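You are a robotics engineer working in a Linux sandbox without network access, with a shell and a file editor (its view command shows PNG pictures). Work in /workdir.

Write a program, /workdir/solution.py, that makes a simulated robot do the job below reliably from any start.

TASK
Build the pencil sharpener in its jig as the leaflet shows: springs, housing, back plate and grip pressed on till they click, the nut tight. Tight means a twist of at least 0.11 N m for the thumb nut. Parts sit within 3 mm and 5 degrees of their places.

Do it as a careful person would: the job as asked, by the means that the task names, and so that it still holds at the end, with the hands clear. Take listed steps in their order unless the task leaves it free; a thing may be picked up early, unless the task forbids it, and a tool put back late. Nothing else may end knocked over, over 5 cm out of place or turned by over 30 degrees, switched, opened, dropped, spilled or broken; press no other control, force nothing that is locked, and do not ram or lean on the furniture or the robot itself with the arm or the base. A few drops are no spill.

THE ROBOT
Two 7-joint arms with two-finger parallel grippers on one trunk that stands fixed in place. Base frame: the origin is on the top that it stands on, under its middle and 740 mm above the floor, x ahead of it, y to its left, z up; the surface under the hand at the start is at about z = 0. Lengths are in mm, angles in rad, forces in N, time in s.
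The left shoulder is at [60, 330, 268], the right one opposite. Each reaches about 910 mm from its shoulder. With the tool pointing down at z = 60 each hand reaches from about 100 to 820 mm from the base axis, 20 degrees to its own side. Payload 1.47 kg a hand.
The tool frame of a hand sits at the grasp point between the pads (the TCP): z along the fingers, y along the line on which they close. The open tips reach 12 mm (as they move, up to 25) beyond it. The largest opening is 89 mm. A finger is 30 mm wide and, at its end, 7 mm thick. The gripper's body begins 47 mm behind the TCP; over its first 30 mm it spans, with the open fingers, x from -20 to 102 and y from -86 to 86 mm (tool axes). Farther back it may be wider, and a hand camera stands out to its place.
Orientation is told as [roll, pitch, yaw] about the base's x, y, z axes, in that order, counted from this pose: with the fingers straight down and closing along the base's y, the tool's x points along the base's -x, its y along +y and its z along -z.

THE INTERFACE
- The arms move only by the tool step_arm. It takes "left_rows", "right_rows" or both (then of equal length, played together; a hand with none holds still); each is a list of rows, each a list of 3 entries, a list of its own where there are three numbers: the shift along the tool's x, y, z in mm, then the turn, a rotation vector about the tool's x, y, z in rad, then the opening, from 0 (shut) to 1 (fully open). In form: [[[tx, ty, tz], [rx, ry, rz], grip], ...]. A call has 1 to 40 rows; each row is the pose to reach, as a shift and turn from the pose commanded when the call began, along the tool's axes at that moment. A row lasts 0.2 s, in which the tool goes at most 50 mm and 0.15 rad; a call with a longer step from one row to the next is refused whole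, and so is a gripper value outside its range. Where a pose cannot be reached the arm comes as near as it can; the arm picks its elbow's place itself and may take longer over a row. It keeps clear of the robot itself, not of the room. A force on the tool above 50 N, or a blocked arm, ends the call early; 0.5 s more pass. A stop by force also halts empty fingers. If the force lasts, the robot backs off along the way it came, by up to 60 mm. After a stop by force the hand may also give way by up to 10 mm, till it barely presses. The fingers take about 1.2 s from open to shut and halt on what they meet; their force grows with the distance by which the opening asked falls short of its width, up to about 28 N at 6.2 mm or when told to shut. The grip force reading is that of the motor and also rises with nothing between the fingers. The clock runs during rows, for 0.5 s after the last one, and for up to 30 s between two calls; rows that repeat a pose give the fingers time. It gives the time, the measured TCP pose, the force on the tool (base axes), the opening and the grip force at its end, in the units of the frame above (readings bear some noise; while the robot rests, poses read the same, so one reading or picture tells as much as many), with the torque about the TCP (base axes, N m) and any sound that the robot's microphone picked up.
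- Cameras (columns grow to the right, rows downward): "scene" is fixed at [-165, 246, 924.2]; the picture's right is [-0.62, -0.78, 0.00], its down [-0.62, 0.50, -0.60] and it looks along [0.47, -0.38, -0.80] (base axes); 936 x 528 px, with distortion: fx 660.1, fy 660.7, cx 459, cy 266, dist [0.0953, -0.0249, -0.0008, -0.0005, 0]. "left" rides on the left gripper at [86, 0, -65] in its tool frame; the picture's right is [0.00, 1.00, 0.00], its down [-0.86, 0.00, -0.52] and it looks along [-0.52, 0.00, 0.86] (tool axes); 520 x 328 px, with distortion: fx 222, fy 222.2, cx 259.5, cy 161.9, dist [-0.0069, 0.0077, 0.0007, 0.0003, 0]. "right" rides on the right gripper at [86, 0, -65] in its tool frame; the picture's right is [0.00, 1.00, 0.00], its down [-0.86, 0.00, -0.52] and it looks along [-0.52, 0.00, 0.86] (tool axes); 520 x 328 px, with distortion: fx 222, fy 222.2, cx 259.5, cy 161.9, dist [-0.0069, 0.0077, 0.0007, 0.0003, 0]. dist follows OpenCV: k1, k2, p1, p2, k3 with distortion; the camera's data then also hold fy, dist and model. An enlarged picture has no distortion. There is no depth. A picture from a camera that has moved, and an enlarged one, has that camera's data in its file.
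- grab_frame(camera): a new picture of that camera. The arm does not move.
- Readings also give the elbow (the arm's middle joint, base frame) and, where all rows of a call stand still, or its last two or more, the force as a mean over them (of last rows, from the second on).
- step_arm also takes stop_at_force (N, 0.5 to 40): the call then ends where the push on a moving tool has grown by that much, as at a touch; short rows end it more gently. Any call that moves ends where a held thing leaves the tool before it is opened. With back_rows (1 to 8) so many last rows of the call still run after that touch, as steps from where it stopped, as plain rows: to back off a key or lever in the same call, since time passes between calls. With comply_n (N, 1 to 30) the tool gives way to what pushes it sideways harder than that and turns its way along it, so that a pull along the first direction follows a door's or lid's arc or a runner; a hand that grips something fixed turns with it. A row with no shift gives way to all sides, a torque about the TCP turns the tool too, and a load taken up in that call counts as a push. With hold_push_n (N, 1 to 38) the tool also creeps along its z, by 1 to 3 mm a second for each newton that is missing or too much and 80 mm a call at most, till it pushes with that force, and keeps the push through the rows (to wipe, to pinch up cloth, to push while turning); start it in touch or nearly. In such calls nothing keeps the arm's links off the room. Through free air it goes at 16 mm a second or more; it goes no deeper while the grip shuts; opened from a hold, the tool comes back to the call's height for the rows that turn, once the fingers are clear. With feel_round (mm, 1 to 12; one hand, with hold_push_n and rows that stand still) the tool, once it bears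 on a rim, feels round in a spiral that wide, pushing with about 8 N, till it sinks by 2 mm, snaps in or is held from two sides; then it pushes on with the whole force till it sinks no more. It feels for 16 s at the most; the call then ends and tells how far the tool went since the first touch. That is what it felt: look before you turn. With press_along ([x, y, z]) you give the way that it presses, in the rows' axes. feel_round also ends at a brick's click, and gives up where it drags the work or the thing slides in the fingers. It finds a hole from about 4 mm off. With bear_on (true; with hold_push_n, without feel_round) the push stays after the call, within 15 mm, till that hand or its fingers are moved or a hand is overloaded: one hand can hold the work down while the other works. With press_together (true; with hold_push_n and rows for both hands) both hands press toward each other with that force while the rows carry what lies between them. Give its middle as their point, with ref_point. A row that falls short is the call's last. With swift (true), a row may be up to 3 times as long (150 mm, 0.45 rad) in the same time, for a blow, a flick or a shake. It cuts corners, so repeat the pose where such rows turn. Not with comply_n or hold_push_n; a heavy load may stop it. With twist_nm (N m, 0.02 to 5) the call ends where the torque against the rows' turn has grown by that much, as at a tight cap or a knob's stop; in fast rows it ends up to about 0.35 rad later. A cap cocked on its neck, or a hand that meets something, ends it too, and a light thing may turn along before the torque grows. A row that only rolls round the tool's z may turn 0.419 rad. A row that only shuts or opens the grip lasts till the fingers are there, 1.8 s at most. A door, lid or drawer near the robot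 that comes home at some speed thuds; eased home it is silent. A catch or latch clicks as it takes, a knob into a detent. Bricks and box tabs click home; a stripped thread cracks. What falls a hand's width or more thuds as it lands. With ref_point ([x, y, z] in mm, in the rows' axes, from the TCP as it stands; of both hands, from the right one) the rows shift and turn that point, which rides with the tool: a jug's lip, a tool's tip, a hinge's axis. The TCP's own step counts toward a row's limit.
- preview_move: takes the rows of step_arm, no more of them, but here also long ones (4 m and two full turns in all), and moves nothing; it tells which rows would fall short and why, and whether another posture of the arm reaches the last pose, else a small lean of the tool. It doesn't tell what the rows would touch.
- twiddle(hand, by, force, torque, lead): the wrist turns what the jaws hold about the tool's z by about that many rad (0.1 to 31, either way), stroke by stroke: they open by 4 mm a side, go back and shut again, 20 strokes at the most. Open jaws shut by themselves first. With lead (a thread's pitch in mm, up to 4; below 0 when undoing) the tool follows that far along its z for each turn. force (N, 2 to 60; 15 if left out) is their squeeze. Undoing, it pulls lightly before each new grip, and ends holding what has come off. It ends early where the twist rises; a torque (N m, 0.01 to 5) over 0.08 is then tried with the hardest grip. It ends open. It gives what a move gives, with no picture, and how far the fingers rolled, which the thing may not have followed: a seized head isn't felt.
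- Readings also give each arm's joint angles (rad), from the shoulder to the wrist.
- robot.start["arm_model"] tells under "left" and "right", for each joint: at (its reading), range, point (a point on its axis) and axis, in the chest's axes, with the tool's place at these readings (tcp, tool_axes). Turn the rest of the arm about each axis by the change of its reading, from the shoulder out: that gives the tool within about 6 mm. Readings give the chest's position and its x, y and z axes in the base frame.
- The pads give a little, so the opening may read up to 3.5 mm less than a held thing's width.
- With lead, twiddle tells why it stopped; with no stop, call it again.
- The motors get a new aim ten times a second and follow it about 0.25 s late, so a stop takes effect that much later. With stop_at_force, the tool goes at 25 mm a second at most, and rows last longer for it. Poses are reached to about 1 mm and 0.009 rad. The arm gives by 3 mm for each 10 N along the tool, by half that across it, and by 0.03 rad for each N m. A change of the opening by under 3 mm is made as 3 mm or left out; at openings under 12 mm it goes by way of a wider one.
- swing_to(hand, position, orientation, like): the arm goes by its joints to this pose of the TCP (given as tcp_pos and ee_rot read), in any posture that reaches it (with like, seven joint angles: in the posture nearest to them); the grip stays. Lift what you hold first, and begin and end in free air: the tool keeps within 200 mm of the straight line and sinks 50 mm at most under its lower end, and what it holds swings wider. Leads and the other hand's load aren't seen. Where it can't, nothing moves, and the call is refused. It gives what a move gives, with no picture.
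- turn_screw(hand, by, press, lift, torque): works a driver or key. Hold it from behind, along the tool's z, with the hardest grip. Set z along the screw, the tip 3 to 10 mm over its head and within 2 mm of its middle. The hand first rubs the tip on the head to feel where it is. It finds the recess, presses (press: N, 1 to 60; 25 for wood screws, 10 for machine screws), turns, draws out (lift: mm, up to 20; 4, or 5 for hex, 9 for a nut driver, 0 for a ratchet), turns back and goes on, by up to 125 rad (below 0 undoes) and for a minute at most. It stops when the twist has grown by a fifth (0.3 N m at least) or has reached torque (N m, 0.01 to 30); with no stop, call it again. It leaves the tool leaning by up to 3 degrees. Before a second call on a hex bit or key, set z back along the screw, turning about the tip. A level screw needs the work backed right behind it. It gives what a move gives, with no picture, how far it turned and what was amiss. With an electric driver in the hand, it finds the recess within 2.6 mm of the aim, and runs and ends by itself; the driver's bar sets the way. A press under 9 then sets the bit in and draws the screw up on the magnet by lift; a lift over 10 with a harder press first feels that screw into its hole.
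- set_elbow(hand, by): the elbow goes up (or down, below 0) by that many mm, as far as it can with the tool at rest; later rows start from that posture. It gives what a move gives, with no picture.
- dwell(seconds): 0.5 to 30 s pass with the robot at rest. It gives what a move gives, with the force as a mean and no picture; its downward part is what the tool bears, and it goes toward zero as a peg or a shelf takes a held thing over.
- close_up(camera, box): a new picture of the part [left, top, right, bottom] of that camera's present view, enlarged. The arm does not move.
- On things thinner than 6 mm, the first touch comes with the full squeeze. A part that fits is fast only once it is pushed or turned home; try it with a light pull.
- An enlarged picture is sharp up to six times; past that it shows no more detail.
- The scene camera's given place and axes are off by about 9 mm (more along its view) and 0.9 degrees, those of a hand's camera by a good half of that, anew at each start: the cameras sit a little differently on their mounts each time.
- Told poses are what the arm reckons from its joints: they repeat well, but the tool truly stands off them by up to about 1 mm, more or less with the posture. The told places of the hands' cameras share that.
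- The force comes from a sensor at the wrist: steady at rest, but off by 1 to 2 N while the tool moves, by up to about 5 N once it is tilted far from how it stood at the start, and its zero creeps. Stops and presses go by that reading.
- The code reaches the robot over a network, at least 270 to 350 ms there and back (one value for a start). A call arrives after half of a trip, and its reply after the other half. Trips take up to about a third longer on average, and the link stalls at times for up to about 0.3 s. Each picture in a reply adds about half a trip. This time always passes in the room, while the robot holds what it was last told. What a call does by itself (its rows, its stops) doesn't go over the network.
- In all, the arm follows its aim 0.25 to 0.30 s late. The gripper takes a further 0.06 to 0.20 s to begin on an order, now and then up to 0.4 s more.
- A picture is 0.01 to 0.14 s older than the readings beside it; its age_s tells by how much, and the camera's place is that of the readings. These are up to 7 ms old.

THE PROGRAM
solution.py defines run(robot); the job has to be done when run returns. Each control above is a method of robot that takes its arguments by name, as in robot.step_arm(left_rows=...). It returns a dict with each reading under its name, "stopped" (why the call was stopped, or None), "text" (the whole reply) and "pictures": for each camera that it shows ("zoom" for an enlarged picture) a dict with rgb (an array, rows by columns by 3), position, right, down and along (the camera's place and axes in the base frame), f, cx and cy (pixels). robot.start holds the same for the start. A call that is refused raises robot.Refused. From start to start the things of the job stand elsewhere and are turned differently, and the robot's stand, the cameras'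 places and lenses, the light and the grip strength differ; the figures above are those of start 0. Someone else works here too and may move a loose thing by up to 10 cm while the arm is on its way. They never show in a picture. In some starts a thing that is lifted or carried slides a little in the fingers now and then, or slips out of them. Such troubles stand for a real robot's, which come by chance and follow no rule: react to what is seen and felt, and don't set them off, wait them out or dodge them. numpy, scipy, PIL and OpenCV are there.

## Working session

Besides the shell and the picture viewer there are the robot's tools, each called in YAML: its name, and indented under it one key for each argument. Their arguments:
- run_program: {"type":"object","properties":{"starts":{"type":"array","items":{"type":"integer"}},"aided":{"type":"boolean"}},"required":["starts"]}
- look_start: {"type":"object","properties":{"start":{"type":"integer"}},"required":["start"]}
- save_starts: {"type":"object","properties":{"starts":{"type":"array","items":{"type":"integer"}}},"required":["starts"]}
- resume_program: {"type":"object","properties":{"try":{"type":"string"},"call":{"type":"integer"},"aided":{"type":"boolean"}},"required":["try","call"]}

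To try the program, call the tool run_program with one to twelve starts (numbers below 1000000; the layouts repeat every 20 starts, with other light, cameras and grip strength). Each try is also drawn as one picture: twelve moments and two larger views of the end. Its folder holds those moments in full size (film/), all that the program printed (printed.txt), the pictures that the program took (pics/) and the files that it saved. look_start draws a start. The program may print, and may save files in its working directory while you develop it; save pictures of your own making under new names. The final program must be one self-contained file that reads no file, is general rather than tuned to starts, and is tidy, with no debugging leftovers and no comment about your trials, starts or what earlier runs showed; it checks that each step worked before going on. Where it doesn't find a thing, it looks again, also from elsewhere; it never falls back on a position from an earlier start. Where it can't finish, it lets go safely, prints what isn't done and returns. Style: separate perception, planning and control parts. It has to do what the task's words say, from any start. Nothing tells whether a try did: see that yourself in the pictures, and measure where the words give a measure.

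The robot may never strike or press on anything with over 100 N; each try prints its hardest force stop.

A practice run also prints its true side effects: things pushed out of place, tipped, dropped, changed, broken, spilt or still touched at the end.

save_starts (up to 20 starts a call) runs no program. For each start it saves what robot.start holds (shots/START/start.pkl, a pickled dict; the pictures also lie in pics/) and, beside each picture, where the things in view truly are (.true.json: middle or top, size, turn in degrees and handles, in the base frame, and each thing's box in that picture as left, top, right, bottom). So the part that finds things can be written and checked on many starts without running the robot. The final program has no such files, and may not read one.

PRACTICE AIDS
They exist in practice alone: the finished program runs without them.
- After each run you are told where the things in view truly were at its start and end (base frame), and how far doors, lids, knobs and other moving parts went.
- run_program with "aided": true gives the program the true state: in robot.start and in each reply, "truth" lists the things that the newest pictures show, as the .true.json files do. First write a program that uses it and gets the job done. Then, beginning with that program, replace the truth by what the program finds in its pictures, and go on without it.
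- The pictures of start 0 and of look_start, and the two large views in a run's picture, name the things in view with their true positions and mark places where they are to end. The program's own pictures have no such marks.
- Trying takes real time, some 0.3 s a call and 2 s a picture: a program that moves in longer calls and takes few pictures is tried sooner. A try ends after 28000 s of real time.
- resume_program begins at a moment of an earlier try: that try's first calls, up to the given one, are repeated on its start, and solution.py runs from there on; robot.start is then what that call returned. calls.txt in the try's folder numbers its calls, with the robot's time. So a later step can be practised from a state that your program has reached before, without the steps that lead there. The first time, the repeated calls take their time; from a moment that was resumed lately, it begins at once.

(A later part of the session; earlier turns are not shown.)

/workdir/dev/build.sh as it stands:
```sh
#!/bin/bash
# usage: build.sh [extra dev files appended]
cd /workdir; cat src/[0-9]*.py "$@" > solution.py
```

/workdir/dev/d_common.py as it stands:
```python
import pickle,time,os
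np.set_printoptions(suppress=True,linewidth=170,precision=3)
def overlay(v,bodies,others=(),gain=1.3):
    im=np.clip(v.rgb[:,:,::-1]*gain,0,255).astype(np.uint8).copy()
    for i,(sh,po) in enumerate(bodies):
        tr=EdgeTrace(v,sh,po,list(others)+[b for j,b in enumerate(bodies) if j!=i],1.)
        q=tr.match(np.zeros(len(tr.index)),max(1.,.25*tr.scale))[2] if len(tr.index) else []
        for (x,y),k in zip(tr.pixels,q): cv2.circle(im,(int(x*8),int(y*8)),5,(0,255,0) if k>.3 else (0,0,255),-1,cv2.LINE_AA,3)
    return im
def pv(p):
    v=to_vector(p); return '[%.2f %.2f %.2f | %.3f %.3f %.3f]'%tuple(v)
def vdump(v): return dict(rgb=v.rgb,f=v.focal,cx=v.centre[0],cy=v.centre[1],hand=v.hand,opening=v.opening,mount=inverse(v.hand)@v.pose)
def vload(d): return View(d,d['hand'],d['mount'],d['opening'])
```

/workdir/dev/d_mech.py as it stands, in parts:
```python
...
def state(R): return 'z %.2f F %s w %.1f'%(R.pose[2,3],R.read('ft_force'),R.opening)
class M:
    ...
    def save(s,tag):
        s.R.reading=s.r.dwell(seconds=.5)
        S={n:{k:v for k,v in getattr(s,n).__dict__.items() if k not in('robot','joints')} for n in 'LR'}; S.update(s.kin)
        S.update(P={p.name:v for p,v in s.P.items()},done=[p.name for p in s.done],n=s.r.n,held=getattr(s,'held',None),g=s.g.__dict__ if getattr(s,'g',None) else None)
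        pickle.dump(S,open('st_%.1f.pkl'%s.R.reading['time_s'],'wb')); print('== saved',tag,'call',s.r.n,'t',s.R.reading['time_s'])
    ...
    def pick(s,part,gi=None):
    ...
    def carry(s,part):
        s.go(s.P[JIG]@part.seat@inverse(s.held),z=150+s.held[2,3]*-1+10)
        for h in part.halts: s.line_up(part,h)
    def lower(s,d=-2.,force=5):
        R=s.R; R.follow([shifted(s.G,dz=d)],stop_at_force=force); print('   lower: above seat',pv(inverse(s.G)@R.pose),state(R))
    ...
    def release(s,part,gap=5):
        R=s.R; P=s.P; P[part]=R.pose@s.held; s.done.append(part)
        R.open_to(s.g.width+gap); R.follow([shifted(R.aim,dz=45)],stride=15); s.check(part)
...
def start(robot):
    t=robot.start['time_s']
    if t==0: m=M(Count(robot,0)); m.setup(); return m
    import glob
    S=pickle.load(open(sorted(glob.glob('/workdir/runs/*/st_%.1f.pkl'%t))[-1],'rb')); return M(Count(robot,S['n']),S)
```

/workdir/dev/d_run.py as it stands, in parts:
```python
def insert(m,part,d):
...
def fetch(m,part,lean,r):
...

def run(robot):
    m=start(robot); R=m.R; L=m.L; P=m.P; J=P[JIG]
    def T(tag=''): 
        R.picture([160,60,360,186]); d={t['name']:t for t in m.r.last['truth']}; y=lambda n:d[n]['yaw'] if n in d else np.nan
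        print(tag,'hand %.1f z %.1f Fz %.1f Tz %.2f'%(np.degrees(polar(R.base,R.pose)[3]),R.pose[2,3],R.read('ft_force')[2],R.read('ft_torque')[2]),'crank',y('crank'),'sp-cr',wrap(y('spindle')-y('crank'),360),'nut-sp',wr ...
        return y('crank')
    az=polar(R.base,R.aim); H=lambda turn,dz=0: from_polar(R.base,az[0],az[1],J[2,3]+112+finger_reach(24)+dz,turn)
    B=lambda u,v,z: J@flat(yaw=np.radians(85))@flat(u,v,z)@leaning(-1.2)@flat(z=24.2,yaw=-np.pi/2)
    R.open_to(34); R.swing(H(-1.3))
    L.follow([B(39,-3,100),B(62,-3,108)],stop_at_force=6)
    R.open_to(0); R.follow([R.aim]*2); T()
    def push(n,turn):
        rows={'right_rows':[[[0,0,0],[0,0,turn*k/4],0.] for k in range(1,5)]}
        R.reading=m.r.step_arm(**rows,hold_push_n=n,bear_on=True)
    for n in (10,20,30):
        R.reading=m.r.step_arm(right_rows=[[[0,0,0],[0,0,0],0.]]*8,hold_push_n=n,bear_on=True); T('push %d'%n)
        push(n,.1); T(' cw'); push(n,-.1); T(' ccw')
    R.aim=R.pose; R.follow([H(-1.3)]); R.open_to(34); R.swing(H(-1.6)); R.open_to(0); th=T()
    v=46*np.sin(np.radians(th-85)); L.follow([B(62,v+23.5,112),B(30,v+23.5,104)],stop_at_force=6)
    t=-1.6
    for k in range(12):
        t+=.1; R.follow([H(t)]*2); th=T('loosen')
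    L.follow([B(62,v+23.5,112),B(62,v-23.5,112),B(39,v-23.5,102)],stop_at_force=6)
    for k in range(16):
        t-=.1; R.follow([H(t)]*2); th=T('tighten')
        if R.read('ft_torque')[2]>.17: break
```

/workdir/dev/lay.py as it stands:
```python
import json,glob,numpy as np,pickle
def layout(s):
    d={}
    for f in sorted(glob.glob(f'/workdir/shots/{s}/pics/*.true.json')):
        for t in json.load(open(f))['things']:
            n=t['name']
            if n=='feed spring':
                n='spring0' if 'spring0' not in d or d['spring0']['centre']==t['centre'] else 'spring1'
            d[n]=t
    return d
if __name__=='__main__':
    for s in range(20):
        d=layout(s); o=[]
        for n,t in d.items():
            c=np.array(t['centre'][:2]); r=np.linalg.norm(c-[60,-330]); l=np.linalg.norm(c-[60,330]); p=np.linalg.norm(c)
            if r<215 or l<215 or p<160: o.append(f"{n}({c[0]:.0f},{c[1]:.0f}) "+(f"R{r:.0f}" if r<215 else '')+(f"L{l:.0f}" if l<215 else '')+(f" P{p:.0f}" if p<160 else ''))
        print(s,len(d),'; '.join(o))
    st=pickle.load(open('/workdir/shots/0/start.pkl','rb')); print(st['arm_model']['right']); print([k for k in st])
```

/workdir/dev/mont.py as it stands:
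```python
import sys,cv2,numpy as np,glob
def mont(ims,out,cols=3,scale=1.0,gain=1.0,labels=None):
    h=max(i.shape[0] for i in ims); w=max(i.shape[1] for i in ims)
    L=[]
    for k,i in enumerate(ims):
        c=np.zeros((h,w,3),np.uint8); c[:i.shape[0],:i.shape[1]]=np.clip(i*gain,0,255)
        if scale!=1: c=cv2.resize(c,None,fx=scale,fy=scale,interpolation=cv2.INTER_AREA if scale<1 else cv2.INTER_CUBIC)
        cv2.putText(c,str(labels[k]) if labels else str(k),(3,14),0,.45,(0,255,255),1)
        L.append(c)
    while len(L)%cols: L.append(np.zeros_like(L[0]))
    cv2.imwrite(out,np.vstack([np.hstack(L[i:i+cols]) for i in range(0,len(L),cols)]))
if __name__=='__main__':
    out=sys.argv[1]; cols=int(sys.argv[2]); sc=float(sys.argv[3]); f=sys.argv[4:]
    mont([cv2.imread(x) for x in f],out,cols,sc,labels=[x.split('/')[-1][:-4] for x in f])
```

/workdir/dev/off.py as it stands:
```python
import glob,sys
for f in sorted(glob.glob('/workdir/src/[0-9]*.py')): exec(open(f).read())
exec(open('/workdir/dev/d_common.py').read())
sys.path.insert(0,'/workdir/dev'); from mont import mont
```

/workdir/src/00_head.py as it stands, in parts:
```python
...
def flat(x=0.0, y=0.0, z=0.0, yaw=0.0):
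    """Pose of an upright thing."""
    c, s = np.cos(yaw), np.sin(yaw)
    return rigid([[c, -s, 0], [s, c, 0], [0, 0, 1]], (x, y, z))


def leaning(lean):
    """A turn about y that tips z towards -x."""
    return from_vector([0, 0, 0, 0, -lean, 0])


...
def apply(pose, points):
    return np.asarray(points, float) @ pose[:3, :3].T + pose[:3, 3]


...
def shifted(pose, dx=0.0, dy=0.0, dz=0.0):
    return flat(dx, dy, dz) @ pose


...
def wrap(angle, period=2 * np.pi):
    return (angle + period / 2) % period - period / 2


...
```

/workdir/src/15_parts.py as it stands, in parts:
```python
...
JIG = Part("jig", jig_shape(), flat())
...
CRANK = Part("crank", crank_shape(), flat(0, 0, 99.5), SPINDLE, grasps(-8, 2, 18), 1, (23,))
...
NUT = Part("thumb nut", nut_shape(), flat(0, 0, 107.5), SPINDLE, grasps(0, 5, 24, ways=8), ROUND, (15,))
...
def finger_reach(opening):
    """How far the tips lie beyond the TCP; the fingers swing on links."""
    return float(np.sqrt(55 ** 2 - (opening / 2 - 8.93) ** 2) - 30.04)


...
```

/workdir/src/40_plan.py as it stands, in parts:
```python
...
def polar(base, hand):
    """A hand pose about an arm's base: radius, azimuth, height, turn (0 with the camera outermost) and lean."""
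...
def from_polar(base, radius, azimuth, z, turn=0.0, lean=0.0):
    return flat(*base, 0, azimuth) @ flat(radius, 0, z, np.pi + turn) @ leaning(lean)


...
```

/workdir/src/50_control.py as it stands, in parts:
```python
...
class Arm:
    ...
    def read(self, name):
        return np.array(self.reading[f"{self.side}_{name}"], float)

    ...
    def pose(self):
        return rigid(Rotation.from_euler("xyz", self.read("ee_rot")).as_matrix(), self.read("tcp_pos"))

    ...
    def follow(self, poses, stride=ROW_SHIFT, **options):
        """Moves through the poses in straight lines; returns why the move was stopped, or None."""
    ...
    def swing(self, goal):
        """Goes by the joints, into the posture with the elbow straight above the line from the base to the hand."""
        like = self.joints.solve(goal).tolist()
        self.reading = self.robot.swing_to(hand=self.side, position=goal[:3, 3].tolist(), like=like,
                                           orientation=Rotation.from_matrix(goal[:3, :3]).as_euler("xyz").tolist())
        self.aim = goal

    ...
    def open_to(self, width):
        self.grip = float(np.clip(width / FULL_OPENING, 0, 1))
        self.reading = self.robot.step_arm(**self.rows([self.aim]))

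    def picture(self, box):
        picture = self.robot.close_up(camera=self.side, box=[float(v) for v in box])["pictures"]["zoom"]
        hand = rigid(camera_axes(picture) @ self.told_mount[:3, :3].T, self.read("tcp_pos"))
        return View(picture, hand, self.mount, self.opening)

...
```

resume_program:
  try: "024_start0"
  call: 456
  aided: true

```text
start 0: the program ran to its end; ended at 951 s after 61 calls; force stops 0; side effects: cs crank is still touched; cs nut is still touched; picture: runs/026_start0/film.png
truly, at the start (base frame, mm): chuck middle [200.0, -7.0, 23.0], turned -58.0 degrees; front plate middle [379.0, 164.0, 29.0], turned -106.0 degrees; bush middle [273.0, -282.0, 7.0], turned -95.0 degrees; spindle middle [336.0, -254.0, 44.0], turned -87.0 degrees; fluted roller middle [338.0, -306.0, 26.0], turned -87.0 degrees; ring gear middle [260.0, -343.0, 4.0], turned -83.0 degrees; clear drawer middle [203.0, 78.0, 27.0], turned -80.0 degrees; collar middle [144.0, -174.0, 4.0], turned -107.0 degrees; crank middle [219.0, -442.0, 12.0], turned -128.0 degrees; feed spring middle [341.0, -351.0, 27.0], turned -87.0 degrees; feed spring middle [343.0, -396.0, 27.0], turned -87.0 degrees; housing middle [225.0, 265.0, 26.0], turned -102.0 degrees; back plate middle [314.0, 9.0, 6.0], turned -16.0 degrees; crank grip middle [378.0, -509.0, 13.0], turned -99.0 degrees; leaflet middle [540.0, -252.0, 133.0], turned -76.0 degrees; pegged block middle [339.0, -321.0, 12.0], turned -87.0 degrees
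truly, at the end (base frame, mm): chuck middle [305.0, -120.0, 33.0], turned -90.0 degrees; front plate middle [269.0, -120.0, 52.0], turned -90.0 degrees; spindle middle [297.0, -116.0, 78.0], turned 92.0 degrees; collar middle [299.0, -119.0, 97.0], turned -123.0 degrees; crank middle [296.0, -98.0, 113.0], turned 102.0 degrees; housing middle [271.0, -120.0, 59.0], turned -90.0 degrees; back plate middle [272.0, -120.0, 88.0], turned -91.0 degrees; thumb nut middle [300.0, -119.0, 115.0], turned 166.0 degrees; crank grip middle [378.0, -509.0, 13.0], turned -99.0 degrees; pegged block middle [338.0, -321.0, 12.0], turned -87.0 degrees; leaflet middle [540.0, -252.0, 133.0], turned -76.0 degrees
 hand -74.6 z 137.2 Fz 0.5 Tz 0.01 crank 114.0 sp-cr nan nut-sp nan 1
push 10 hand -74.7 z 136.9 Fz 11.1 Tz 0.02 crank 114.0 sp-cr nan nut-sp nan 1
 cw hand -80.1 z 136.8 Fz 11.0 Tz 0.04 crank 108.0 sp-cr nan nut-sp nan 1
 ccw hand -74.6 z 136.8 Fz 8.2 Tz -0.01 crank 114.0 sp-cr nan nut-sp nan 1
push 20 hand -74.3 z 133.1 Fz 19.9 Tz 0.05 crank 110.0 sp-cr nan nut-sp nan 1
 cw hand -79.8 z 133.0 Fz 19.9 Tz 0.06 crank 105.0 sp-cr nan nut-sp nan 2
 ccw hand -74.4 z 132.8 Fz 19.1 Tz 0.04 crank 109.0 sp-cr nan nut-sp nan 2
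push 30 hand -74.5 z 132.3 Fz 29.8 Tz 0.04 crank 108.0 sp-cr nan nut-sp nan 3
 cw hand -79.9 z 132.3 Fz 30.1 Tz 0.08 crank 102.0 sp-cr nan nut-sp nan 3
   # 479 step_arm None {'heard': 'pop'}
 ccw hand -74.5 z 131.8 Fz 28.4 Tz 0.00 crank 105.0 sp-cr nan nut-sp nan 5
 hand -91.7 z 137.0 Fz 0.4 Tz 0.02 crank 104.0 sp-cr nan nut-sp nan 2
loosen hand -85.8 z 137.0 Fz 0.2 Tz -0.10 crank 109.0 sp-cr nan nut-sp nan 2
loosen hand -80.4 z 137.0 Fz 0.4 Tz -0.14 crank 110.0 sp-cr nan nut-sp nan 2
loosen hand -74.4 z 136.8 Fz 0.4 Tz -0.05 crank 109.0 sp-cr nan nut-sp nan 1
loosen hand -68.9 z 136.8 Fz 0.3 Tz 0.02 crank 105.0 sp-cr nan nut-sp nan 0
loosen hand -63.5 z 136.8 Fz 0.2 Tz -0.10 crank 110.0 sp-cr nan nut-sp nan 1
loosen hand -58.1 z 137.3 Fz 0.3 Tz -0.26 crank 114.0 sp-cr nan nut-sp nan 1
loosen hand -52.6 z 136.9 Fz 0.3 Tz -0.38 crank 118.0 sp-cr nan nut-sp nan 1
loosen hand -46.4 z 136.8 Fz 0.4 Tz -0.32 crank 118.0 sp-cr nan nut-sp nan 1
loosen hand -40.5 z 136.7 Fz 0.1 Tz -0.25 crank 118.0 sp-cr nan nut-sp nan 2
loosen hand -34.7 z 136.8 Fz 0.4 Tz -0.19 crank 118.0 sp-cr nan nut-sp nan 2
loosen hand -28.8 z 137.0 Fz 0.3 Tz -0.14 crank 117.0 sp-cr nan nut-sp nan 3
loosen hand -22.9 z 137.1 Fz 1.0 Tz -0.09 crank 118.0 sp-cr nan nut-sp nan 4
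tighten hand -28.3 z 136.7 Fz 1.4 Tz 0.16 crank 108.0 sp-cr nan nut-sp nan 5
tighten hand -34.3 z 136.6 Fz 1.3 Tz 0.17 crank 107.0 sp-cr nan nut-sp nan 5
tighten hand -39.8 z 137.0 Fz 2.1 Tz 0.30 crank 102.0 sp-cr nan nut-sp nan 5
```

```bash
cd /workdir; head -30 runs/026_start0/printed.txt | cut -c1-260
```

```text
 hand -74.6 z 137.2 Fz 0.5 Tz 0.01 crank 114.0 sp-cr nan nut-sp nan 1
push 10 hand -74.7 z 136.9 Fz 11.1 Tz 0.02 crank 114.0 sp-cr nan nut-sp nan 1
 cw hand -80.1 z 136.8 Fz 11.0 Tz 0.04 crank 108.0 sp-cr nan nut-sp nan 1
 ccw hand -74.6 z 136.8 Fz 8.2 Tz -0.01 crank 114.0 sp-cr nan nut-sp nan 1
push 20 hand -74.3 z 133.1 Fz 19.9 Tz 0.05 crank 110.0 sp-cr nan nut-sp nan 1
 cw hand -79.8 z 133.0 Fz 19.9 Tz 0.06 crank 105.0 sp-cr nan nut-sp nan 2
 ccw hand -74.4 z 132.8 Fz 19.1 Tz 0.04 crank 109.0 sp-cr nan nut-sp nan 2
push 30 hand -74.5 z 132.3 Fz 29.8 Tz 0.04 crank 108.0 sp-cr nan nut-sp nan 3
 cw hand -79.9 z 132.3 Fz 30.1 Tz 0.08 crank 102.0 sp-cr nan nut-sp nan 3
   # 479 step_arm None {'heard': 'pop'}
 ccw hand -74.5 z 131.8 Fz 28.4 Tz 0.00 crank 105.0 sp-cr nan nut-sp nan 5
 hand -91.7 z 137.0 Fz 0.4 Tz 0.02 crank 104.0 sp-cr nan nut-sp nan 2
loosen hand -85.8 z 137.0 Fz 0.2 Tz -0.10 crank 109.0 sp-cr nan nut-sp nan 2
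loosen hand -80.4 z 137.0 Fz 0.4 Tz -0.14 crank 110.0 sp-cr nan nut-sp nan 2
loosen hand -74.4 z 136.8 Fz 0.4 Tz -0.05 crank 109.0 sp-cr nan nut-sp nan 1
loosen hand -68.9 z 136.8 Fz 0.3 Tz 0.02 crank 105.0 sp-cr nan nut-sp nan 0
loosen hand -63.5 z 136.8 Fz 0.2 Tz -0.10 crank 110.0 sp-cr nan nut-sp nan 1
loosen hand -58.1 z 137.3 Fz 0.3 Tz -0.26 crank 114.0 sp-cr nan nut-sp nan 1
loosen hand -52.6 z 136.9 Fz 0.3 Tz -0.38 crank 118.0 sp-cr nan nut-sp nan 1
loosen hand -46.4 z 136.8 Fz 0.4 Tz -0.32 crank 118.0 sp-cr nan nut-sp nan 1
loosen hand -40.5 z 136.7 Fz 0.1 Tz -0.25 crank 118.0 sp-cr nan nut-sp nan 2
loosen hand -34.7 z 136.8 Fz 0.4 Tz -0.19 crank 118.0 sp-cr nan nut-sp nan 2
loosen hand -28.8 z 137.0 Fz 0.3 Tz -0.14 crank 117.0 sp-cr nan nut-sp nan 3
loosen hand -22.9 z 137.1 Fz 1.0 Tz -0.09 crank 118.0 sp-cr nan nut-sp nan 4
tighten hand -28.3 z 136.7 Fz 1.4 Tz 0.16 crank 108.0 sp-cr nan nut-sp nan 5
tighten hand -34.3 z 136.6 Fz 1.3 Tz 0.17 crank 107.0 sp-cr nan nut-sp nan 5
tighten hand -39.8 z 137.0 Fz 2.1 Tz 0.30 crank 102.0 sp-cr nan nut-sp nan 5
```

```bash
cd /workdir
python3 - <<'E'
s=open('dev/d_run.py').read()
s=s[:s.index("    R.open_to(34); R.swing(H(-1.3))")].replace("[160,60,360,186]","[100,20,420,222]")+'''    R.open_to(34); R.swing(H(-2.4))
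    L.follow([B(39,-3,100),B(62,-3,108),B(62,47,112),B(30,47,104)],stop_at_force=6)
    R.open_to(0); R.follow([R.aim]*2); T(); t=-2.4
    for k in range(9):
        t+=.1 if k<7 else .7; R.follow([H(t)]*2); th=T('loosen')
    L.follow([B(62,47,112),B(62,0,112),B(39,0,102)],stop_at_force=6)
    t-=.17; R.follow([H(t)]*2); T('centre')
    R.reading=m.r.step_arm(right_rows=[[[0,0,0],[0,0,0],0.]]*8,hold_push_n=9,bear_on=True); T('push'); print(R.read('ft_force'))
    for k in range(12):
        R.reading=m.r.step_arm(right_rows=[[[0,0,0],[0,0,.1*j],0.] for j in (1,2,2)],hold_push_n=9,bear_on=True); T('tighten')
        if R.read('ft_torque')[2]>.17: break
    print(R.read('ft_force'))
'''
open('dev/d_run.py','w').write(s)
E
dev/build.sh dev/d_common.py dev/d_mech.py dev/d_run.py
```

```text
(no output)
```

resume_program:
  try: "024_start0"
  call: 456
  aided: true

```text
start 0: the program ran to its end; ended at 920 s after 31 calls; force stops 0; side effects: cs crank is still touched; cs nut is still touched; picture: runs/027_start0/film.png
truly, at the start (base frame, mm): chuck middle [200.0, -7.0, 23.0], turned -58.0 degrees; front plate middle [379.0, 164.0, 29.0], turned -106.0 degrees; bush middle [273.0, -282.0, 7.0], turned -95.0 degrees; spindle middle [336.0, -254.0, 44.0], turned -87.0 degrees; fluted roller middle [338.0, -306.0, 26.0], turned -87.0 degrees; ring gear middle [260.0, -343.0, 4.0], turned -83.0 degrees; clear drawer middle [203.0, 78.0, 27.0], turned -80.0 degrees; collar middle [144.0, -174.0, 4.0], turned -107.0 degrees; crank middle [219.0, -442.0, 12.0], turned -128.0 degrees; feed spring middle [341.0, -351.0, 27.0], turned -87.0 degrees; feed spring middle [343.0, -396.0, 27.0], turned -87.0 degrees; housing middle [225.0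, 265.0, 26.0], turned -102.0 degrees; back plate middle [314.0, 9.0, 6.0], turned -16.0 degrees; crank grip middle [378.0, -509.0, 13.0], turned -99.0 degrees; leaflet middle [540.0, -252.0, 133.0], turned -76.0 degrees; pegged block middle [339.0, -321.0, 12.0], turned -87.0 degrees
truly, at the end (base frame, mm): chuck middle [305.0, -120.0, 33.0], turned -90.0 degrees; front plate middle [271.0, -120.0, 53.0], turned -90.0 degrees; spindle middle [297.0, -116.0, 78.0], turned 107.0 degrees; collar middle [299.0, -119.0, 96.0], turned -122.0 degrees; crank middle [291.0, -100.0, 113.0], turned 117.0 degrees; housing middle [271.0, -120.0, 58.0], turned -90.0 degrees; back plate middle [272.0, -120.0, 87.0], turned -90.0 degrees; thumb nut middle [301.0, -119.0, 115.0], turned -154.0 degrees; crank grip middle [378.0, -509.0, 13.0], turned -99.0 degrees; pegged block middle [338.0, -321.0, 12.0], turned -87.0 degrees; leaflet middle [540.0, -252.0, 133.0], turned -76.0 degrees
 hand -137.3 z 137.0 Fz 0.6 Tz 0.00 crank 114.0 sp-cr nan nut-sp nan 2
loosen hand -131.8 z 137.0 Fz 0.5 Tz 0.02 crank 120.0 sp-cr nan nut-sp nan 2
loosen hand -126.3 z 136.8 Fz 0.5 Tz -0.10 crank 124.0 sp-cr nan nut-sp nan 2
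loosen hand -120.8 z 137.3 Fz 0.4 Tz -0.25 crank 128.0 sp-cr nan nut-sp nan 1
loosen hand -115.0 z 137.7 Fz 0.4 Tz -0.23 crank 128.0 sp-cr nan nut-sp nan 1
loosen hand -108.9 z 137.2 Fz 0.4 Tz -0.12 crank 124.0 sp-cr nan nut-sp nan 0
loosen hand -103.3 z 137.0 Fz 0.6 Tz -0.02 crank 122.0 sp-cr nan nut-sp nan 1
loosen hand -97.7 z 137.0 Fz 0.7 Tz 0.01 crank 121.0 sp-cr nan nut-sp nan 1
loosen hand -57.4 z 137.8 Fz 1.0 Tz -0.17 crank 136.0 sp-cr -10.0 nut-sp 81.0 2
loosen hand -17.2 z 137.3 Fz 0.8 Tz -0.18 crank 134.0 sp-cr -9.0 nut-sp 101.0 3
centre hand -26.9 z 137.1 Fz 0.3 Tz 0.10 crank 120.0 sp-cr -10.0 nut-sp 106.0 4
push hand -26.9 z 136.9 Fz 9.7 Tz 0.10 crank 121.0 sp-cr -10.0 nut-sp 106.0 4
[-6.1 -2.8  9.7]
tighten hand -38.4 z 136.9 Fz 9.5 Tz 0.19 crank 117.0 sp-cr -10.0 nut-sp 99.0 4
[-6.9 -2.2  9.5]
```

```bash
cd /workdir
python3 - <<'E'
s=open('dev/d_run.py').read()
s=s[:s.index("def run(robot):")]+'''
def run(robot):
    m=start(robot); R=m.R; L=m.L; P=m.P
    def T(tag=''): 
        r=m.r.close_up(camera='scene',box=[380,220,560,400]); d={t['name']:t for t in r['truth']}; y=lambda n:d[n]['yaw'] if n in d else np.nan
        print(tag,'crank',y('crank'),'sp-cr',wrap(y('spindle')-y('crank'),360),'nut-sp',wrap(y('thumb nut')-y('spindle'),360),[(d[n]['centre'],d[n].get('tilt')) for n in('crank','thumb nut') if n in d])
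    if CRANK not in m.done:
        P[CRANK]=flat(219,-442,.4,np.radians(52))@flat(21.5)
        part=CRANK
        m.pick(part); m.carry(part)
        if not insert(m,part,-2): m.save(part.name+' jam'); return
        m.release(part,5)
        part=NUT; fetch(m,part,.2,250); m.pick(part); m.carry(part); m.lower(3,3)
    J=P[JIG]; c=apply(R.pose@m.held,[0,0,0]); az=polar(R.base,flat(*c)); H=lambda turn,dz=0: from_polar(R.base,az[0],az[1],J[2,3]+113+finger_reach(24)+dz,turn)
    R.open_to(34); R.swing(H(-.1))
    G=J@flat(yaw=np.radians(85))@flat(39,0,100)@leaning(-1.2)@flat(z=24.2,yaw=-np.pi/2)
    L.reading=R.reading; L.open_to(0); L.swing(shifted(G@flat(z=90),dz=120)); L.follow([G@flat(z=30)]); L.follow([G],stop_at_force=6); m.save('stop placed'); T()
    t0=time.time()
    for k in range(22):
        push=dict(hold_push_n=8) if k else {}
        rows=[[[0,0,0],[0,0,0],0.]]*(7 if k else 2)+[[[0,0,0],[0,0,.4*j],0.] for j in range(1,7)]
        R.reading=rep=m.r.step_arm(right_rows=rows,twist_nm=.06,**push); R.aim=R.pose
        print(k,state(R),R.read('ft_torque'),rep['left_ft_force'],round(polar(R.base,R.pose)[3],2),rep['time_s'],round(time.time()-t0))
        R.open_to(34); R.swing(H(-.1))
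        if k%3==0 or k>11:
            T(); 
            if k>13: R.picture([100,20,420,222]); print([(t['name'],t['yaw']) for t in m.r.last['truth'] if t['name'] in('crank','spindle','thumb nut')])
        if rep['stopped'] and k>8: break
    m.save('run down')
    for k in range(4):
        R.reading=rep=m.r.twiddle(hand='right',by=2.2,lead=.8,torque=.15); R.aim=R.pose; R.grip=R.opening/88.8; print(rep['fingers rolled'],state(R)); T()
        if rep['stopped']: break
        R.swing(H(-.1))
    R.follow([shifted(R.aim,dz=50)]); R.picture([100,20,420,222]); print([(t['name'],t['yaw']) for t in m.r.last['truth'] if t['name'] in('crank','spindle','thumb nut')])
'''
open('dev/d_run.py','w').write(s)
E
dev/build.sh dev/d_common.py dev/d_mech.py dev/d_run.py
```

```text
(no output)
```

resume_program:
  try: "021_start0"
  call: 345
  aided: true

```text
start 0: the program ran to its end; ended at 859 s after 132 calls; force stops 0; side effects: none; picture: runs/028_start0/film.png
truly, at the start (base frame, mm): chuck middle [200.0, -7.0, 23.0], turned -58.0 degrees; front plate middle [379.0, 164.0, 29.0], turned -106.0 degrees; bush middle [273.0, -282.0, 7.0], turned -95.0 degrees; spindle middle [336.0, -254.0, 44.0], turned -87.0 degrees; fluted roller middle [338.0, -306.0, 26.0], turned -87.0 degrees; ring gear middle [260.0, -343.0, 4.0], turned -83.0 degrees; clear drawer middle [203.0, 78.0, 27.0], turned -80.0 degrees; collar middle [144.0, -174.0, 4.0], turned -107.0 degrees; crank middle [219.0, -442.0, 12.0], turned -128.0 degrees; feed spring middle [341.0, -351.0, 27.0], turned -87.0 degrees; feed spring middle [343.0, -396.0, 27.0], turned -87.0 degrees; housing middle [225.0, 265.0, 26.0], turned -102.0 degrees; back plate middle [314.0, 9.0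, 6.0], turned -16.0 degrees; crank grip middle [378.0, -509.0, 13.0], turned -99.0 degrees; leaflet middle [540.0, -252.0, 133.0], turned -76.0 degrees; pegged block middle [339.0, -321.0, 12.0], turned -87.0 degrees
truly, at the end (base frame, mm): chuck middle [304.0, -120.0, 33.0], turned -91.0 degrees; front plate middle [270.0, -120.0, 52.0], turned -91.0 degrees; spindle middle [294.0, -117.0, 77.0], turned 113.0 degrees; collar middle [295.0, -121.0, 96.0], turned -111.0 degrees; crank middle [286.0, -99.0, 109.0], turned 113.0 degrees; housing middle [270.0, -120.0, 57.0], turned -91.0 degrees; back plate middle [270.0, -120.0, 86.0], turned -91.0 degrees; thumb nut middle [245.0, -107.0, 98.0], turned -162.0 degrees; crank grip middle [378.0, -509.0, 13.0], turned -99.0 degrees; pegged block middle [338.0, -321.0, 12.0], turned -87.0 degrees; leaflet middle [540.0, -252.0, 133.0], turned -76.0 degrees
98.0], 0)]
4 z 135.80 F [-1.  -0.1  7.3] w 4.3 [-0.12 -0.05  0.03] [1.7, 0.8, 0.5] -2.5 670.5 81
5 z 136.20 F [ 0.2 -1.2  7.5] w 4.3 [-0.13 -0.09  0.04] [1.6, 1.3, 1.3] -2.5 681.9 110
6 z 135.70 F [-0.2 -0.5  7.3] w 4.3 [-0.09 -0.11  0.04] [1.6, 1.2, 1.2] -2.49 693.2 133
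 crank 114.0 sp-cr -1.0 nut-sp 86.0 [([286.0, -98.0, 109.0], 11), ([245.0, -106.0, 98.0], 0)]
7 z 136.20 F [-0.7  0.1  7.2] w 4.3 [-0.04 -0.06  0.03] [1.3, 0.9, 0.8] -2.49 706.2 157
8 z 136.30 F [-0.4 -0.7  7.1] w 4.3 [-0.07 -0.07  0.03] [1.2, 1.4, 0.9] -2.49 717.7 183
9 z 135.60 F [-0.8  0.1  7.4] w 4.3 [-0.04 -0.11  0.04] [1.6, 0.6, 1.3] -2.5 729.1 205
 crank 114.0 sp-cr -1.0 nut-sp 86.0 [([286.0, -98.0, 109.0], 12), ([245.0, -106.0, 98.0], 0)]
10 z 136.40 F [-0.8  0.4  6.9] w 4.3 [ 0.01 -0.07  0.02] [1.3, 0.6, 1.1] -2.49 741.1 227
11 z 135.80 F [-0.3 -0.3  7. ] w 4.3 [-0.04 -0.18  0.03] [1.2, 1.6, 0.8] -2.5 752.9 259
12 z 136.20 F [ 0.1 -0.2  7.1] w 4.3 [-0.03 -0.17  0.03] [1.2, 1.2, 0.7] -2.5 764.3 285
 crank 113.0 sp-cr -1.0 nut-sp 87.0 [([287.0, -98.0, 109.0], 12), ([245.0, -106.0, 98.0], 0)]
13 z 135.70 F [-0.9 -0.3  7.5] w 4.3 [ 0.01 -0.11  0.04] [1.2, 1.4, 0.7] -2.5 776.0 313
 crank 113.0 sp-cr -1.0 nut-sp 87.0 [([287.0, -98.0, 109.0], 12), ([245.0, -106.0, 98.0], 0)]
14 z 135.70 F [-0.4 -0.1  6.9] w 4.3 [-0.03 -0.15  0.02] [1.0, 1.6, 0.6] -2.5 788.5 342
 crank 113.0 sp-cr -1.0 nut-sp 87.0 [([287.0, -98.0, 109.0], 12), ([245.0, -106.0, 98.0], 0)]
[('spindle', 112.0), ('crank', 113.0)]
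   # 458 step_arm stopped in row 12 (right hand): the torque grew by the amount asked; the commanded pose is now the measured one {}
15 z 136.70 F [-0.7  0.   0.9] w 4.3 [-0.06 -0.09  0.01] [0.6, 0.4, -0.3] -1.73 800.5 370
 crank 116.0 sp-cr -1.0 nut-sp 84.0 [([285.0, -99.0, 109.0], 11), ([245.0, -106.0, 98.0], 0)]
[('spindle', 115.0), ('crank', 116.0), ('thumb nut', -161.0)]
== saved run down call 463 t 807.3
2.199 z 137.60 F [-0.6 -0.1  0.1] w 12.7
 crank 114.0 sp-cr -1.0 nut-sp 86.0 [([286.0, -98.0, 109.0], 12), ([245.0, -107.0, 98.0], 0)]
2.199 z 137.50 F [-0.8  0.1  0.3] w 12.7
 crank 114.0 sp-cr -1.0 nut-sp 86.0 [([287.0, -98.0, 109.0], 12), ([245.0, -107.0, 98.0], 0)]
2.199 z 137.60 F [-0.8  0.   0.4] w 12.7
 crank 114.0 sp-cr -1.0 nut-sp 85.0 [([287.0, -98.0, 109.0], 12), ([245.0, -107.0, 98.0], 0)]
2.199 z 137.60 F [-0.7  0.2  0.2] w 12.7
 crank 113.0 sp-cr 0.0 nut-sp 85.0 [([286.0, -99.0, 109.0], 12), ([245.0, -107.0, 98.0], 0)]
[('spindle', 113.0), ('crank', 113.0), ('thumb nut', -162.0)]
```

```bash
cd /workdir; grep -A100 'stop placed' runs/028_start0/printed.txt | cut -c1-200
```

```text
== saved stop placed call 403 t 624.5
 crank 157.0 sp-cr 0.0 nut-sp 49.0 [([275.0, -110.0, 109.0], 11), ([239.0, -106.0, 101.0], 44)]
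   # 405 step_arm stopped in row 7 (right hand): the torque grew by the amount asked; the commanded pose is now the measured one {}
0 z 137.80 F [-0.6  0.5  0.6] w 4.3 [-0.09 -0.08  0.02] [0.9, 0.3, -0.6] -1.32 628.2 6
 crank 127.0 sp-cr 0.0 nut-sp 79.0 [([281.0, -101.0, 109.0], 10), ([239.0, -106.0, 101.0], 44)]
1 z 135.80 F [ 0.6 -0.4  7.3] w 4.3 [-0.12 -0.09  0.02] [1.2, 1.2, -0.2] -2.5 638.5 21
   # 412 step_arm stopped in row 10 (right hand): the torque grew by the amount asked; the commanded pose is now the measured one {}
2 z 137.40 F [-0.7  0.   0.6] w 4.3 [-0.12 -0.06  0.01] [0.8, 0.5, -0.4] -0.82 648.2 36
3 z 136.50 F [ 0.4 -0.6  7.1] w 4.3 [-0.11 -0.07  0.04] [1.2, 1.1, 0.1] -2.5 657.8 55
 crank 113.0 sp-cr 0.0 nut-sp 86.0 [([285.0, -98.0, 109.0], 10), ([245.0, -106.0, 98.0], 0)]
4 z 135.80 F [-1.  -0.1  7.3] w 4.3 [-0.12 -0.05  0.03] [1.7, 0.8, 0.5] -2.5 670.5 81
5 z 136.20 F [ 0.2 -1.2  7.5] w 4.3 [-0.13 -0.09  0.04] [1.6, 1.3, 1.3] -2.5 681.9 110
6 z 135.70 F [-0.2 -0.5  7.3] w 4.3 [-0.09 -0.11  0.04] [1.6, 1.2, 1.2] -2.49 693.2 133
 crank 114.0 sp-cr -1.0 nut-sp 86.0 [([286.0, -98.0, 109.0], 11), ([245.0, -106.0, 98.0], 0)]
7 z 136.20 F [-0.7  0.1  7.2] w 4.3 [-0.04 -0.06  0.03] [1.3, 0.9, 0.8] -2.49 706.2 157
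8 z 136.30 F [-0.4 -0.7  7.1] w 4.3 [-0.07 -0.07  0.03] [1.2, 1.4, 0.9] -2.49 717.7 183
9 z 135.60 F [-0.8  0.1  7.4] w 4.3 [-0.04 -0.11  0.04] [1.6, 0.6, 1.3] -2.5 729.1 205
 crank 114.0 sp-cr -1.0 nut-sp 86.0 [([286.0, -98.0, 109.0], 12), ([245.0, -106.0, 98.0], 0)]
10 z 136.40 F [-0.8  0.4  6.9] w 4.3 [ 0.01 -0.07  0.02] [1.3, 0.6, 1.1] -2.49 741.1 227
11 z 135.80 F [-0.3 -0.3  7. ] w 4.3 [-0.04 -0.18  0.03] [1.2, 1.6, 0.8] -2.5 752.9 259
12 z 136.20 F [ 0.1 -0.2  7.1] w 4.3 [-0.03 -0.17  0.03] [1.2, 1.2, 0.7] -2.5 764.3 285
 crank 113.0 sp-cr -1.0 nut-sp 87.0 [([287.0, -98.0, 109.0], 12), ([245.0, -106.0, 98.0], 0)]
13 z 135.70 F [-0.9 -0.3  7.5] w 4.3 [ 0.01 -0.11  0.04] [1.2, 1.4, 0.7] -2.5 776.0 313
 crank 113.0 sp-cr -1.0 nut-sp 87.0 [([287.0, -98.0, 109.0], 12), ([245.0, -106.0, 98.0], 0)]
14 z 135.70 F [-0.4 -0.1  6.9] w 4.3 [-0.03 -0.15  0.02] [1.0, 1.6, 0.6] -2.5 788.5 342
 crank 113.0 sp-cr -1.0 nut-sp 87.0 [([287.0, -98.0, 109.0], 12), ([245.0, -106.0, 98.0], 0)]
[('spindle', 112.0), ('crank', 113.0)]
   # 458 step_arm stopped in row 12 (right hand): the torque grew by the amount asked; the commanded pose is now the measured one {}
15 z 136.70 F [-0.7  0.   0.9] w 4.3 [-0.06 -0.09  0.01] [0.6, 0.4, -0.3] -1.73 800.5 370
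 crank 116.0 sp-cr -1.0 nut-sp 84.0 [([285.0, -99.0, 109.0], 11), ([245.0, -106.0, 98.0], 0)]
[('spindle', 115.0), ('crank', 116.0), ('thumb nut', -161.0)]
== saved run down call 463 t 807.3
2.199 z 137.60 F [-0.6 -0.1  0.1] w 12.7
 crank 114.0 sp-cr -1.0 nut-sp 86.0 [([286.0, -98.0, 109.0], 12), ([245.0, -107.0, 98.0], 0)]
2.199 z 137.50 F [-0.8  0.1  0.3] w 12.7
 crank 114.0 sp-cr -1.0 nut-sp 86.0 [([287.0, -98.0, 109.0], 12), ([245.0, -107.0, 98.0], 0)]
2.199 z 137.60 F [-0.8  0.   0.4] w 12.7
 crank 114.0 sp-cr -1.0 nut-sp 85.0 [([287.0, -98.0, 109.0], 12), ([245.0, -107.0, 98.0], 0)]
2.199 z 137.60 F [-0.7  0.2  0.2] w 12.7
 crank 113.0 sp-cr 0.0 nut-sp 85.0 [([286.0, -99.0, 109.0], 12), ([245.0, -107.0, 98.0], 0)]
[('spindle', 113.0), ('crank', 113.0), ('thumb nut', -162.0)]
```

```bash
cd /workdir/runs/028_start0; grep -B100 'stop placed' printed.txt | grep -v '^left_\|^lef$' | cut -c1-200; ls o*; python3 ../../dev/mont.py /tmp/m.png 3 0.7 o*crank_placed.png o*nut_halt.png; sed -n '392,404p' calls.txt
```

```text
crank look [-0.18 0.28 -0.47 | -0.000 -0.000 -0.002] 0.71 [('[0.09 0.26 -0.27 | -0.000 -0.000 -0.002]', 0.78), ('[11.95 0.15 0.71 | -0.000 0.000 0.009]', 0.4)]
 at grasp [0.21 0.34 -0.09 | -0.000 0.002 0.000] z 26.80 F [-0.6  0.6  0.1] w 32.3
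 shut z 26.60 F [-0.5  0.5  0.2] w 18.1 in hand [-0.26 -0.09 0.18 | 0.001 -0.001 -0.002] 0.67
 lifted z 56.80 F [-0.4  0.7 -0.2] w 18.1
 halt 23 held change [-0.17 -0.01 -0.26 | -0.001 0.000 -0.001] 0.68 478
   jig [0.20 -0.22 0.07 | -0.000 0.000 0.002] 0.55 2829
   base spindle [0.22 -0.77 0.02 | -0.004 -0.004 -0.430] 0.66 340 top [0.026 0.442]
   arrive 1 [-0.12 -0.05 -0.03 | -0.000 0.005 0.000]
   lower: above seat [0.04 -0.64 -0.23 | -0.000 0.005 0.000] z 127.00 F [-1.2  0.5  3.9] w 18.1
 placed [1.57 -0.55 -0.46 | 0.011 0.001 -0.384] 0.55 764 [('spindle', [293.0, -118.0, 77.0], 158.0, 1), ('crank', [274.0, -111.0, 109.0], 158.0, 10)]
   base crank [-0.17 0.26 -0.01 | 0.000 -0.000 -0.382] 0.51 749 top 
   base spindle [0.38 -0.38 0.02 | 0.003 0.010 -0.234] 0.55 168 top [-1.064  0.706]
fetch [0.07 0.10 -0.40 | -0.000 -0.004 -0.001] [-1.141 -0.499 -0.024  3.142 -0.021  0.703  0.012] time_s: 574.2
z 29.90 F [-0.6  0.5 -0.1] w 22.8
thumb nut look [-0.12 -0.20 -0.14 | 0.000 -0.000 -0.000] 0.77 [('[-0.23 -0.22 -0.24 | -0.000 -0.000 1.833]', 0.88), ('[3.81 3.22 -0.12 | 0.000 0.000 1.833]', 0.28)]
 at grasp [0.21 0.08 0.06 | -0.001 -0.000 -0.002] z 30.20 F [-0.5  0.8  0.3] w 37.7
 shut z 30.00 F [-0.5  0.7  0.2] w 22.4 in hand [-0.44 -0.04 0.11 | 0.000 -0.001 0.003] 0.8
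 lifted z 60.10 F [-0.7  0.9 -0.1] w 22.4
 halt 15 held change [0.04 -0.07 -0.16 | 0.001 -0.009 -0.000] 0.77 212
   jig [-0.37 0.15 -0.47 | 0.000 0.000 -0.002] 0.47 2501
   base spindle [0.42 -0.36 0.02 | -0.010 0.030 -0.384] 0.42 64 top [-2.654  0.053]
   arrive 1 [0.17 0.07 -0.25 | 0.000 0.000 -0.001]
   # 396 step_arm stopped in row 1 (right hand): touch's line, as far along as the tool got {}
   lower: above seat [-0.40 -0.07 11.45 | 0.000 0.002 -0.001] z 149.10 F [-0.4  0.3  1.1] w 22.4
== saved stop placed call 403 t 624.5
o001_crank_look.png
o002_crank_shut.png
o003_crank_halt.png
o004_crank_halt.png
o005_crank_placed.png
o006_crank_placed.png
o007_thumb_nut_look.png
o008_thumb_nut_shut.png
o009_thumb_nut_halt.png
o010_thumb_nut_halt.png
392 604.2 s step_arm
393 604.5 s close_up
394 605.1 s close_up
395 608.9 s step_arm
396 610.3 s step_arm
397 611.6 s step_arm
398 613.0 s swing_to
399 615.3 s step_arm
400 619.3 s swing_to
401 621.1 s step_arm
402 623.2 s step_arm
403 624.5 s dwell
404 625.0 s close_up
```

View /tmp/m.png

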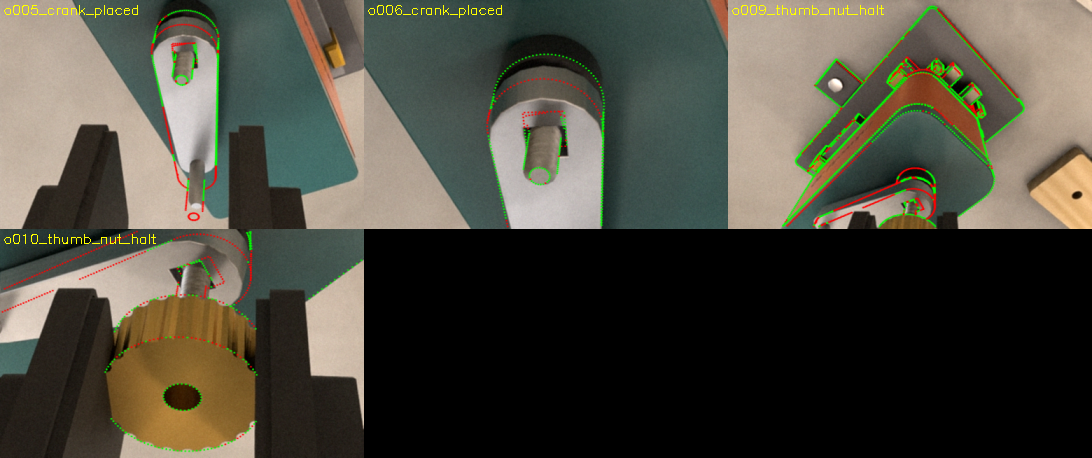

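```bash
cd /workdir
grep -A14 '^roller look' runs/020_start0/printed.txt | cut -c1-170; grep -A12 '^ring gear look' runs/020_start0/printed.txt | cut -c1-170; grep -n "ROLLER" runs/020_start0/solution.py | tail -5
cat > /tmp/a.py <<'E'
exec(open('/workdir/dev/off.py').read())
from lay import layout
import json
print({tuple(layout(s)['leaflet']['size']) for s in range(20)})
ims=[]
for s in (3,7,18,19):
    st=pickle.load(open(f'shots/{s}/start.pkl','rb')); p=st['pictures']['scene']; t=layout(s)['leaflet']; b=t['box']
    im=p['rgb'][:,:,::-1].copy(); ims.append(cv2.resize(im,None,fx=.8,fy=.8))
mont(ims,'/tmp/m.png',2)
E
python3 /tmp/a.py
```

```text
roller look [-0.12 -0.29 -0.04 | 0.000 0.000 -0.000] 0.84 []
 at grasp [-0.25 -0.40 -0.24 | 0.000 0.000 0.001] z 57.00 F [-0.3  0.8 -0.2] w 25.6
 shut z 57.20 F [-0.4  0.8  0.1] w 12.0 in hand [0.05 -0.01 0.04 | -0.001 0.001 -0.001] 0.88
 lifted z 87.30 F [-0.4  0.9 -0.5] w 12.0
 halt 29 held change [0.09 0.06 -0.02 | 0.001 0.001 0.001] 0.7 121
   jig [0.09 0.73 0.11 | 0.003 -0.002 0.001] 0.58 4639
   base [-0.27 0.05 0.13 | 0.000 0.000 0.010] 0.67 832 cpu 1.0
   arrive 1 [0.06 0.15 -0.08 | -0.003 -0.002 0.001]
   lower: above seat [-0.04 0.25 13.32 | -0.003 -0.002 0.003] z 107.30 F [-0.3  1.1 -0.5] w 12.0
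 placed [-0.50 2.46 -0.97 | -0.002 -0.003 0.029] 0.44 141 [('fluted roller', [285.0, -116.0, 64.0], -177.0, 0)]
== saved roller call 219 t 333.5
ring gear look [0.27 -0.22 -0.79 | -0.000 -0.000 -0.019] 0.35 [('[0.45 -0.53 -0.59 | -0.000 0.000 2.351]', 0.79), ('[0.35 -0.35 -0.69 | -0.000 -0.000 0.779]', 0.4)]
 at grasp [0.02 -0.57 -0.44 | -0.000 0.001 -0.001] z 24.70 F [-0.7  0.7 -0.5] w 56.0
 shut z 25.20 F [-0.4  0.7  0.7] w 41.6 in hand [0.49 -0.12 -0.11 | -0.001 -0.001 0.003] 0.63
 lifted z 55.20 F [-0.1  0.7 -0.4] w 41.6
ring gear look [0.27 -0.22 -0.79 | -0.000 -0.000 -0.019] 0.35 [('[0.45 -0.53 -0.59 | -0.000 0.000 2.351]', 0.79), ('[0.35 -0.35 -0.69 | -0.000 -0.000 0.779]', 0.4)]
 at grasp [0.02 -0.57 -0.44 | -0.000 0.001 -0.001] z 24.70 F [-0.7  0.7 -0.5] w 56.0
 shut z 25.20 F [-0.4  0.7  0.7] w 41.6 in hand [0.49 -0.12 -0.11 | -0.001 -0.001 0.003] 0.63
 lifted z 55.20 F [-0.1  0.7 -0.4] w 41.6
 halt 14 held change [0.02 0.02 -0.07 | -0.001 0.001 0.002] 0.53 585
   jig [-0.52 0.08 -0.36 | 0.001 0.000 -0.001] 0.44 4767
   base [-0.06 -0.01 0.06 | -0.000 0.000 -0.000] 0.54 1377 cpu 1.4
   arrive 3 [-0.09 -0.16 0.39 | -0.003 0.002 -0.001]
   lower: above seat [-0.30 -0.38 -0.81 | -0.002 0.002 -0.001] z 96.30 F [-1.   0.1  2.9] w 41.6
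 placed [0.27 0.44 -0.04 | -0.005 0.000 -0.003] 0.54 344 [('feed spring[ 280. -136.   46.]', [280.0, -136.0, 46.0], -45.0, 0)]
== saved ring gear call 243 t 373.5
housing look [0.83 0.00 -0.75 | 0.000 -0.000 -0.004] 0.84 [('[0.80 0.01 -0.79 | 0.000 -0.000 -0.004]', 0.86), ('[-51.36 0.24 -0.82 | 0.000 -0.000 3.137]', 0.71)]
 at grasp [0.11 -0.35 0.98 | 0.003 -0.000 0.004] z 57.80 F [-0.4  0.8 -0.5] w 72.4
471:STEPS = [CHUCK, FRONT, *SPRINGS, BUSH, DRAWER, SPINDLE, ROLLER, RING, HOUSING, BACK, COLLAR, CRANK, GRIP, NUT]
472:PEGS = {SPINDLE: flat(-70, 0, 2), ROLLER: flat(-15, 0, 12), SPRINGS[0]: flat(30, 0, 12), SPRINGS[1]: flat(75, 0, 12)}
1089:        if part is ROLLER: R.follow([shifted(G,dz=45)@flat(3*np.cos(s.g.yaw+np.pi)),G@flat(3*np.cos(s.g.yaw+np.pi))])
1143:        if not insert(m,part,-2 if part is not ROLLER else 13): m.save(part.name+' jam'); return
1145:        if part is ROLLER: m.held=inverse(R.pose)@m.T
{(420.0, 193.0, 265.0)}
```

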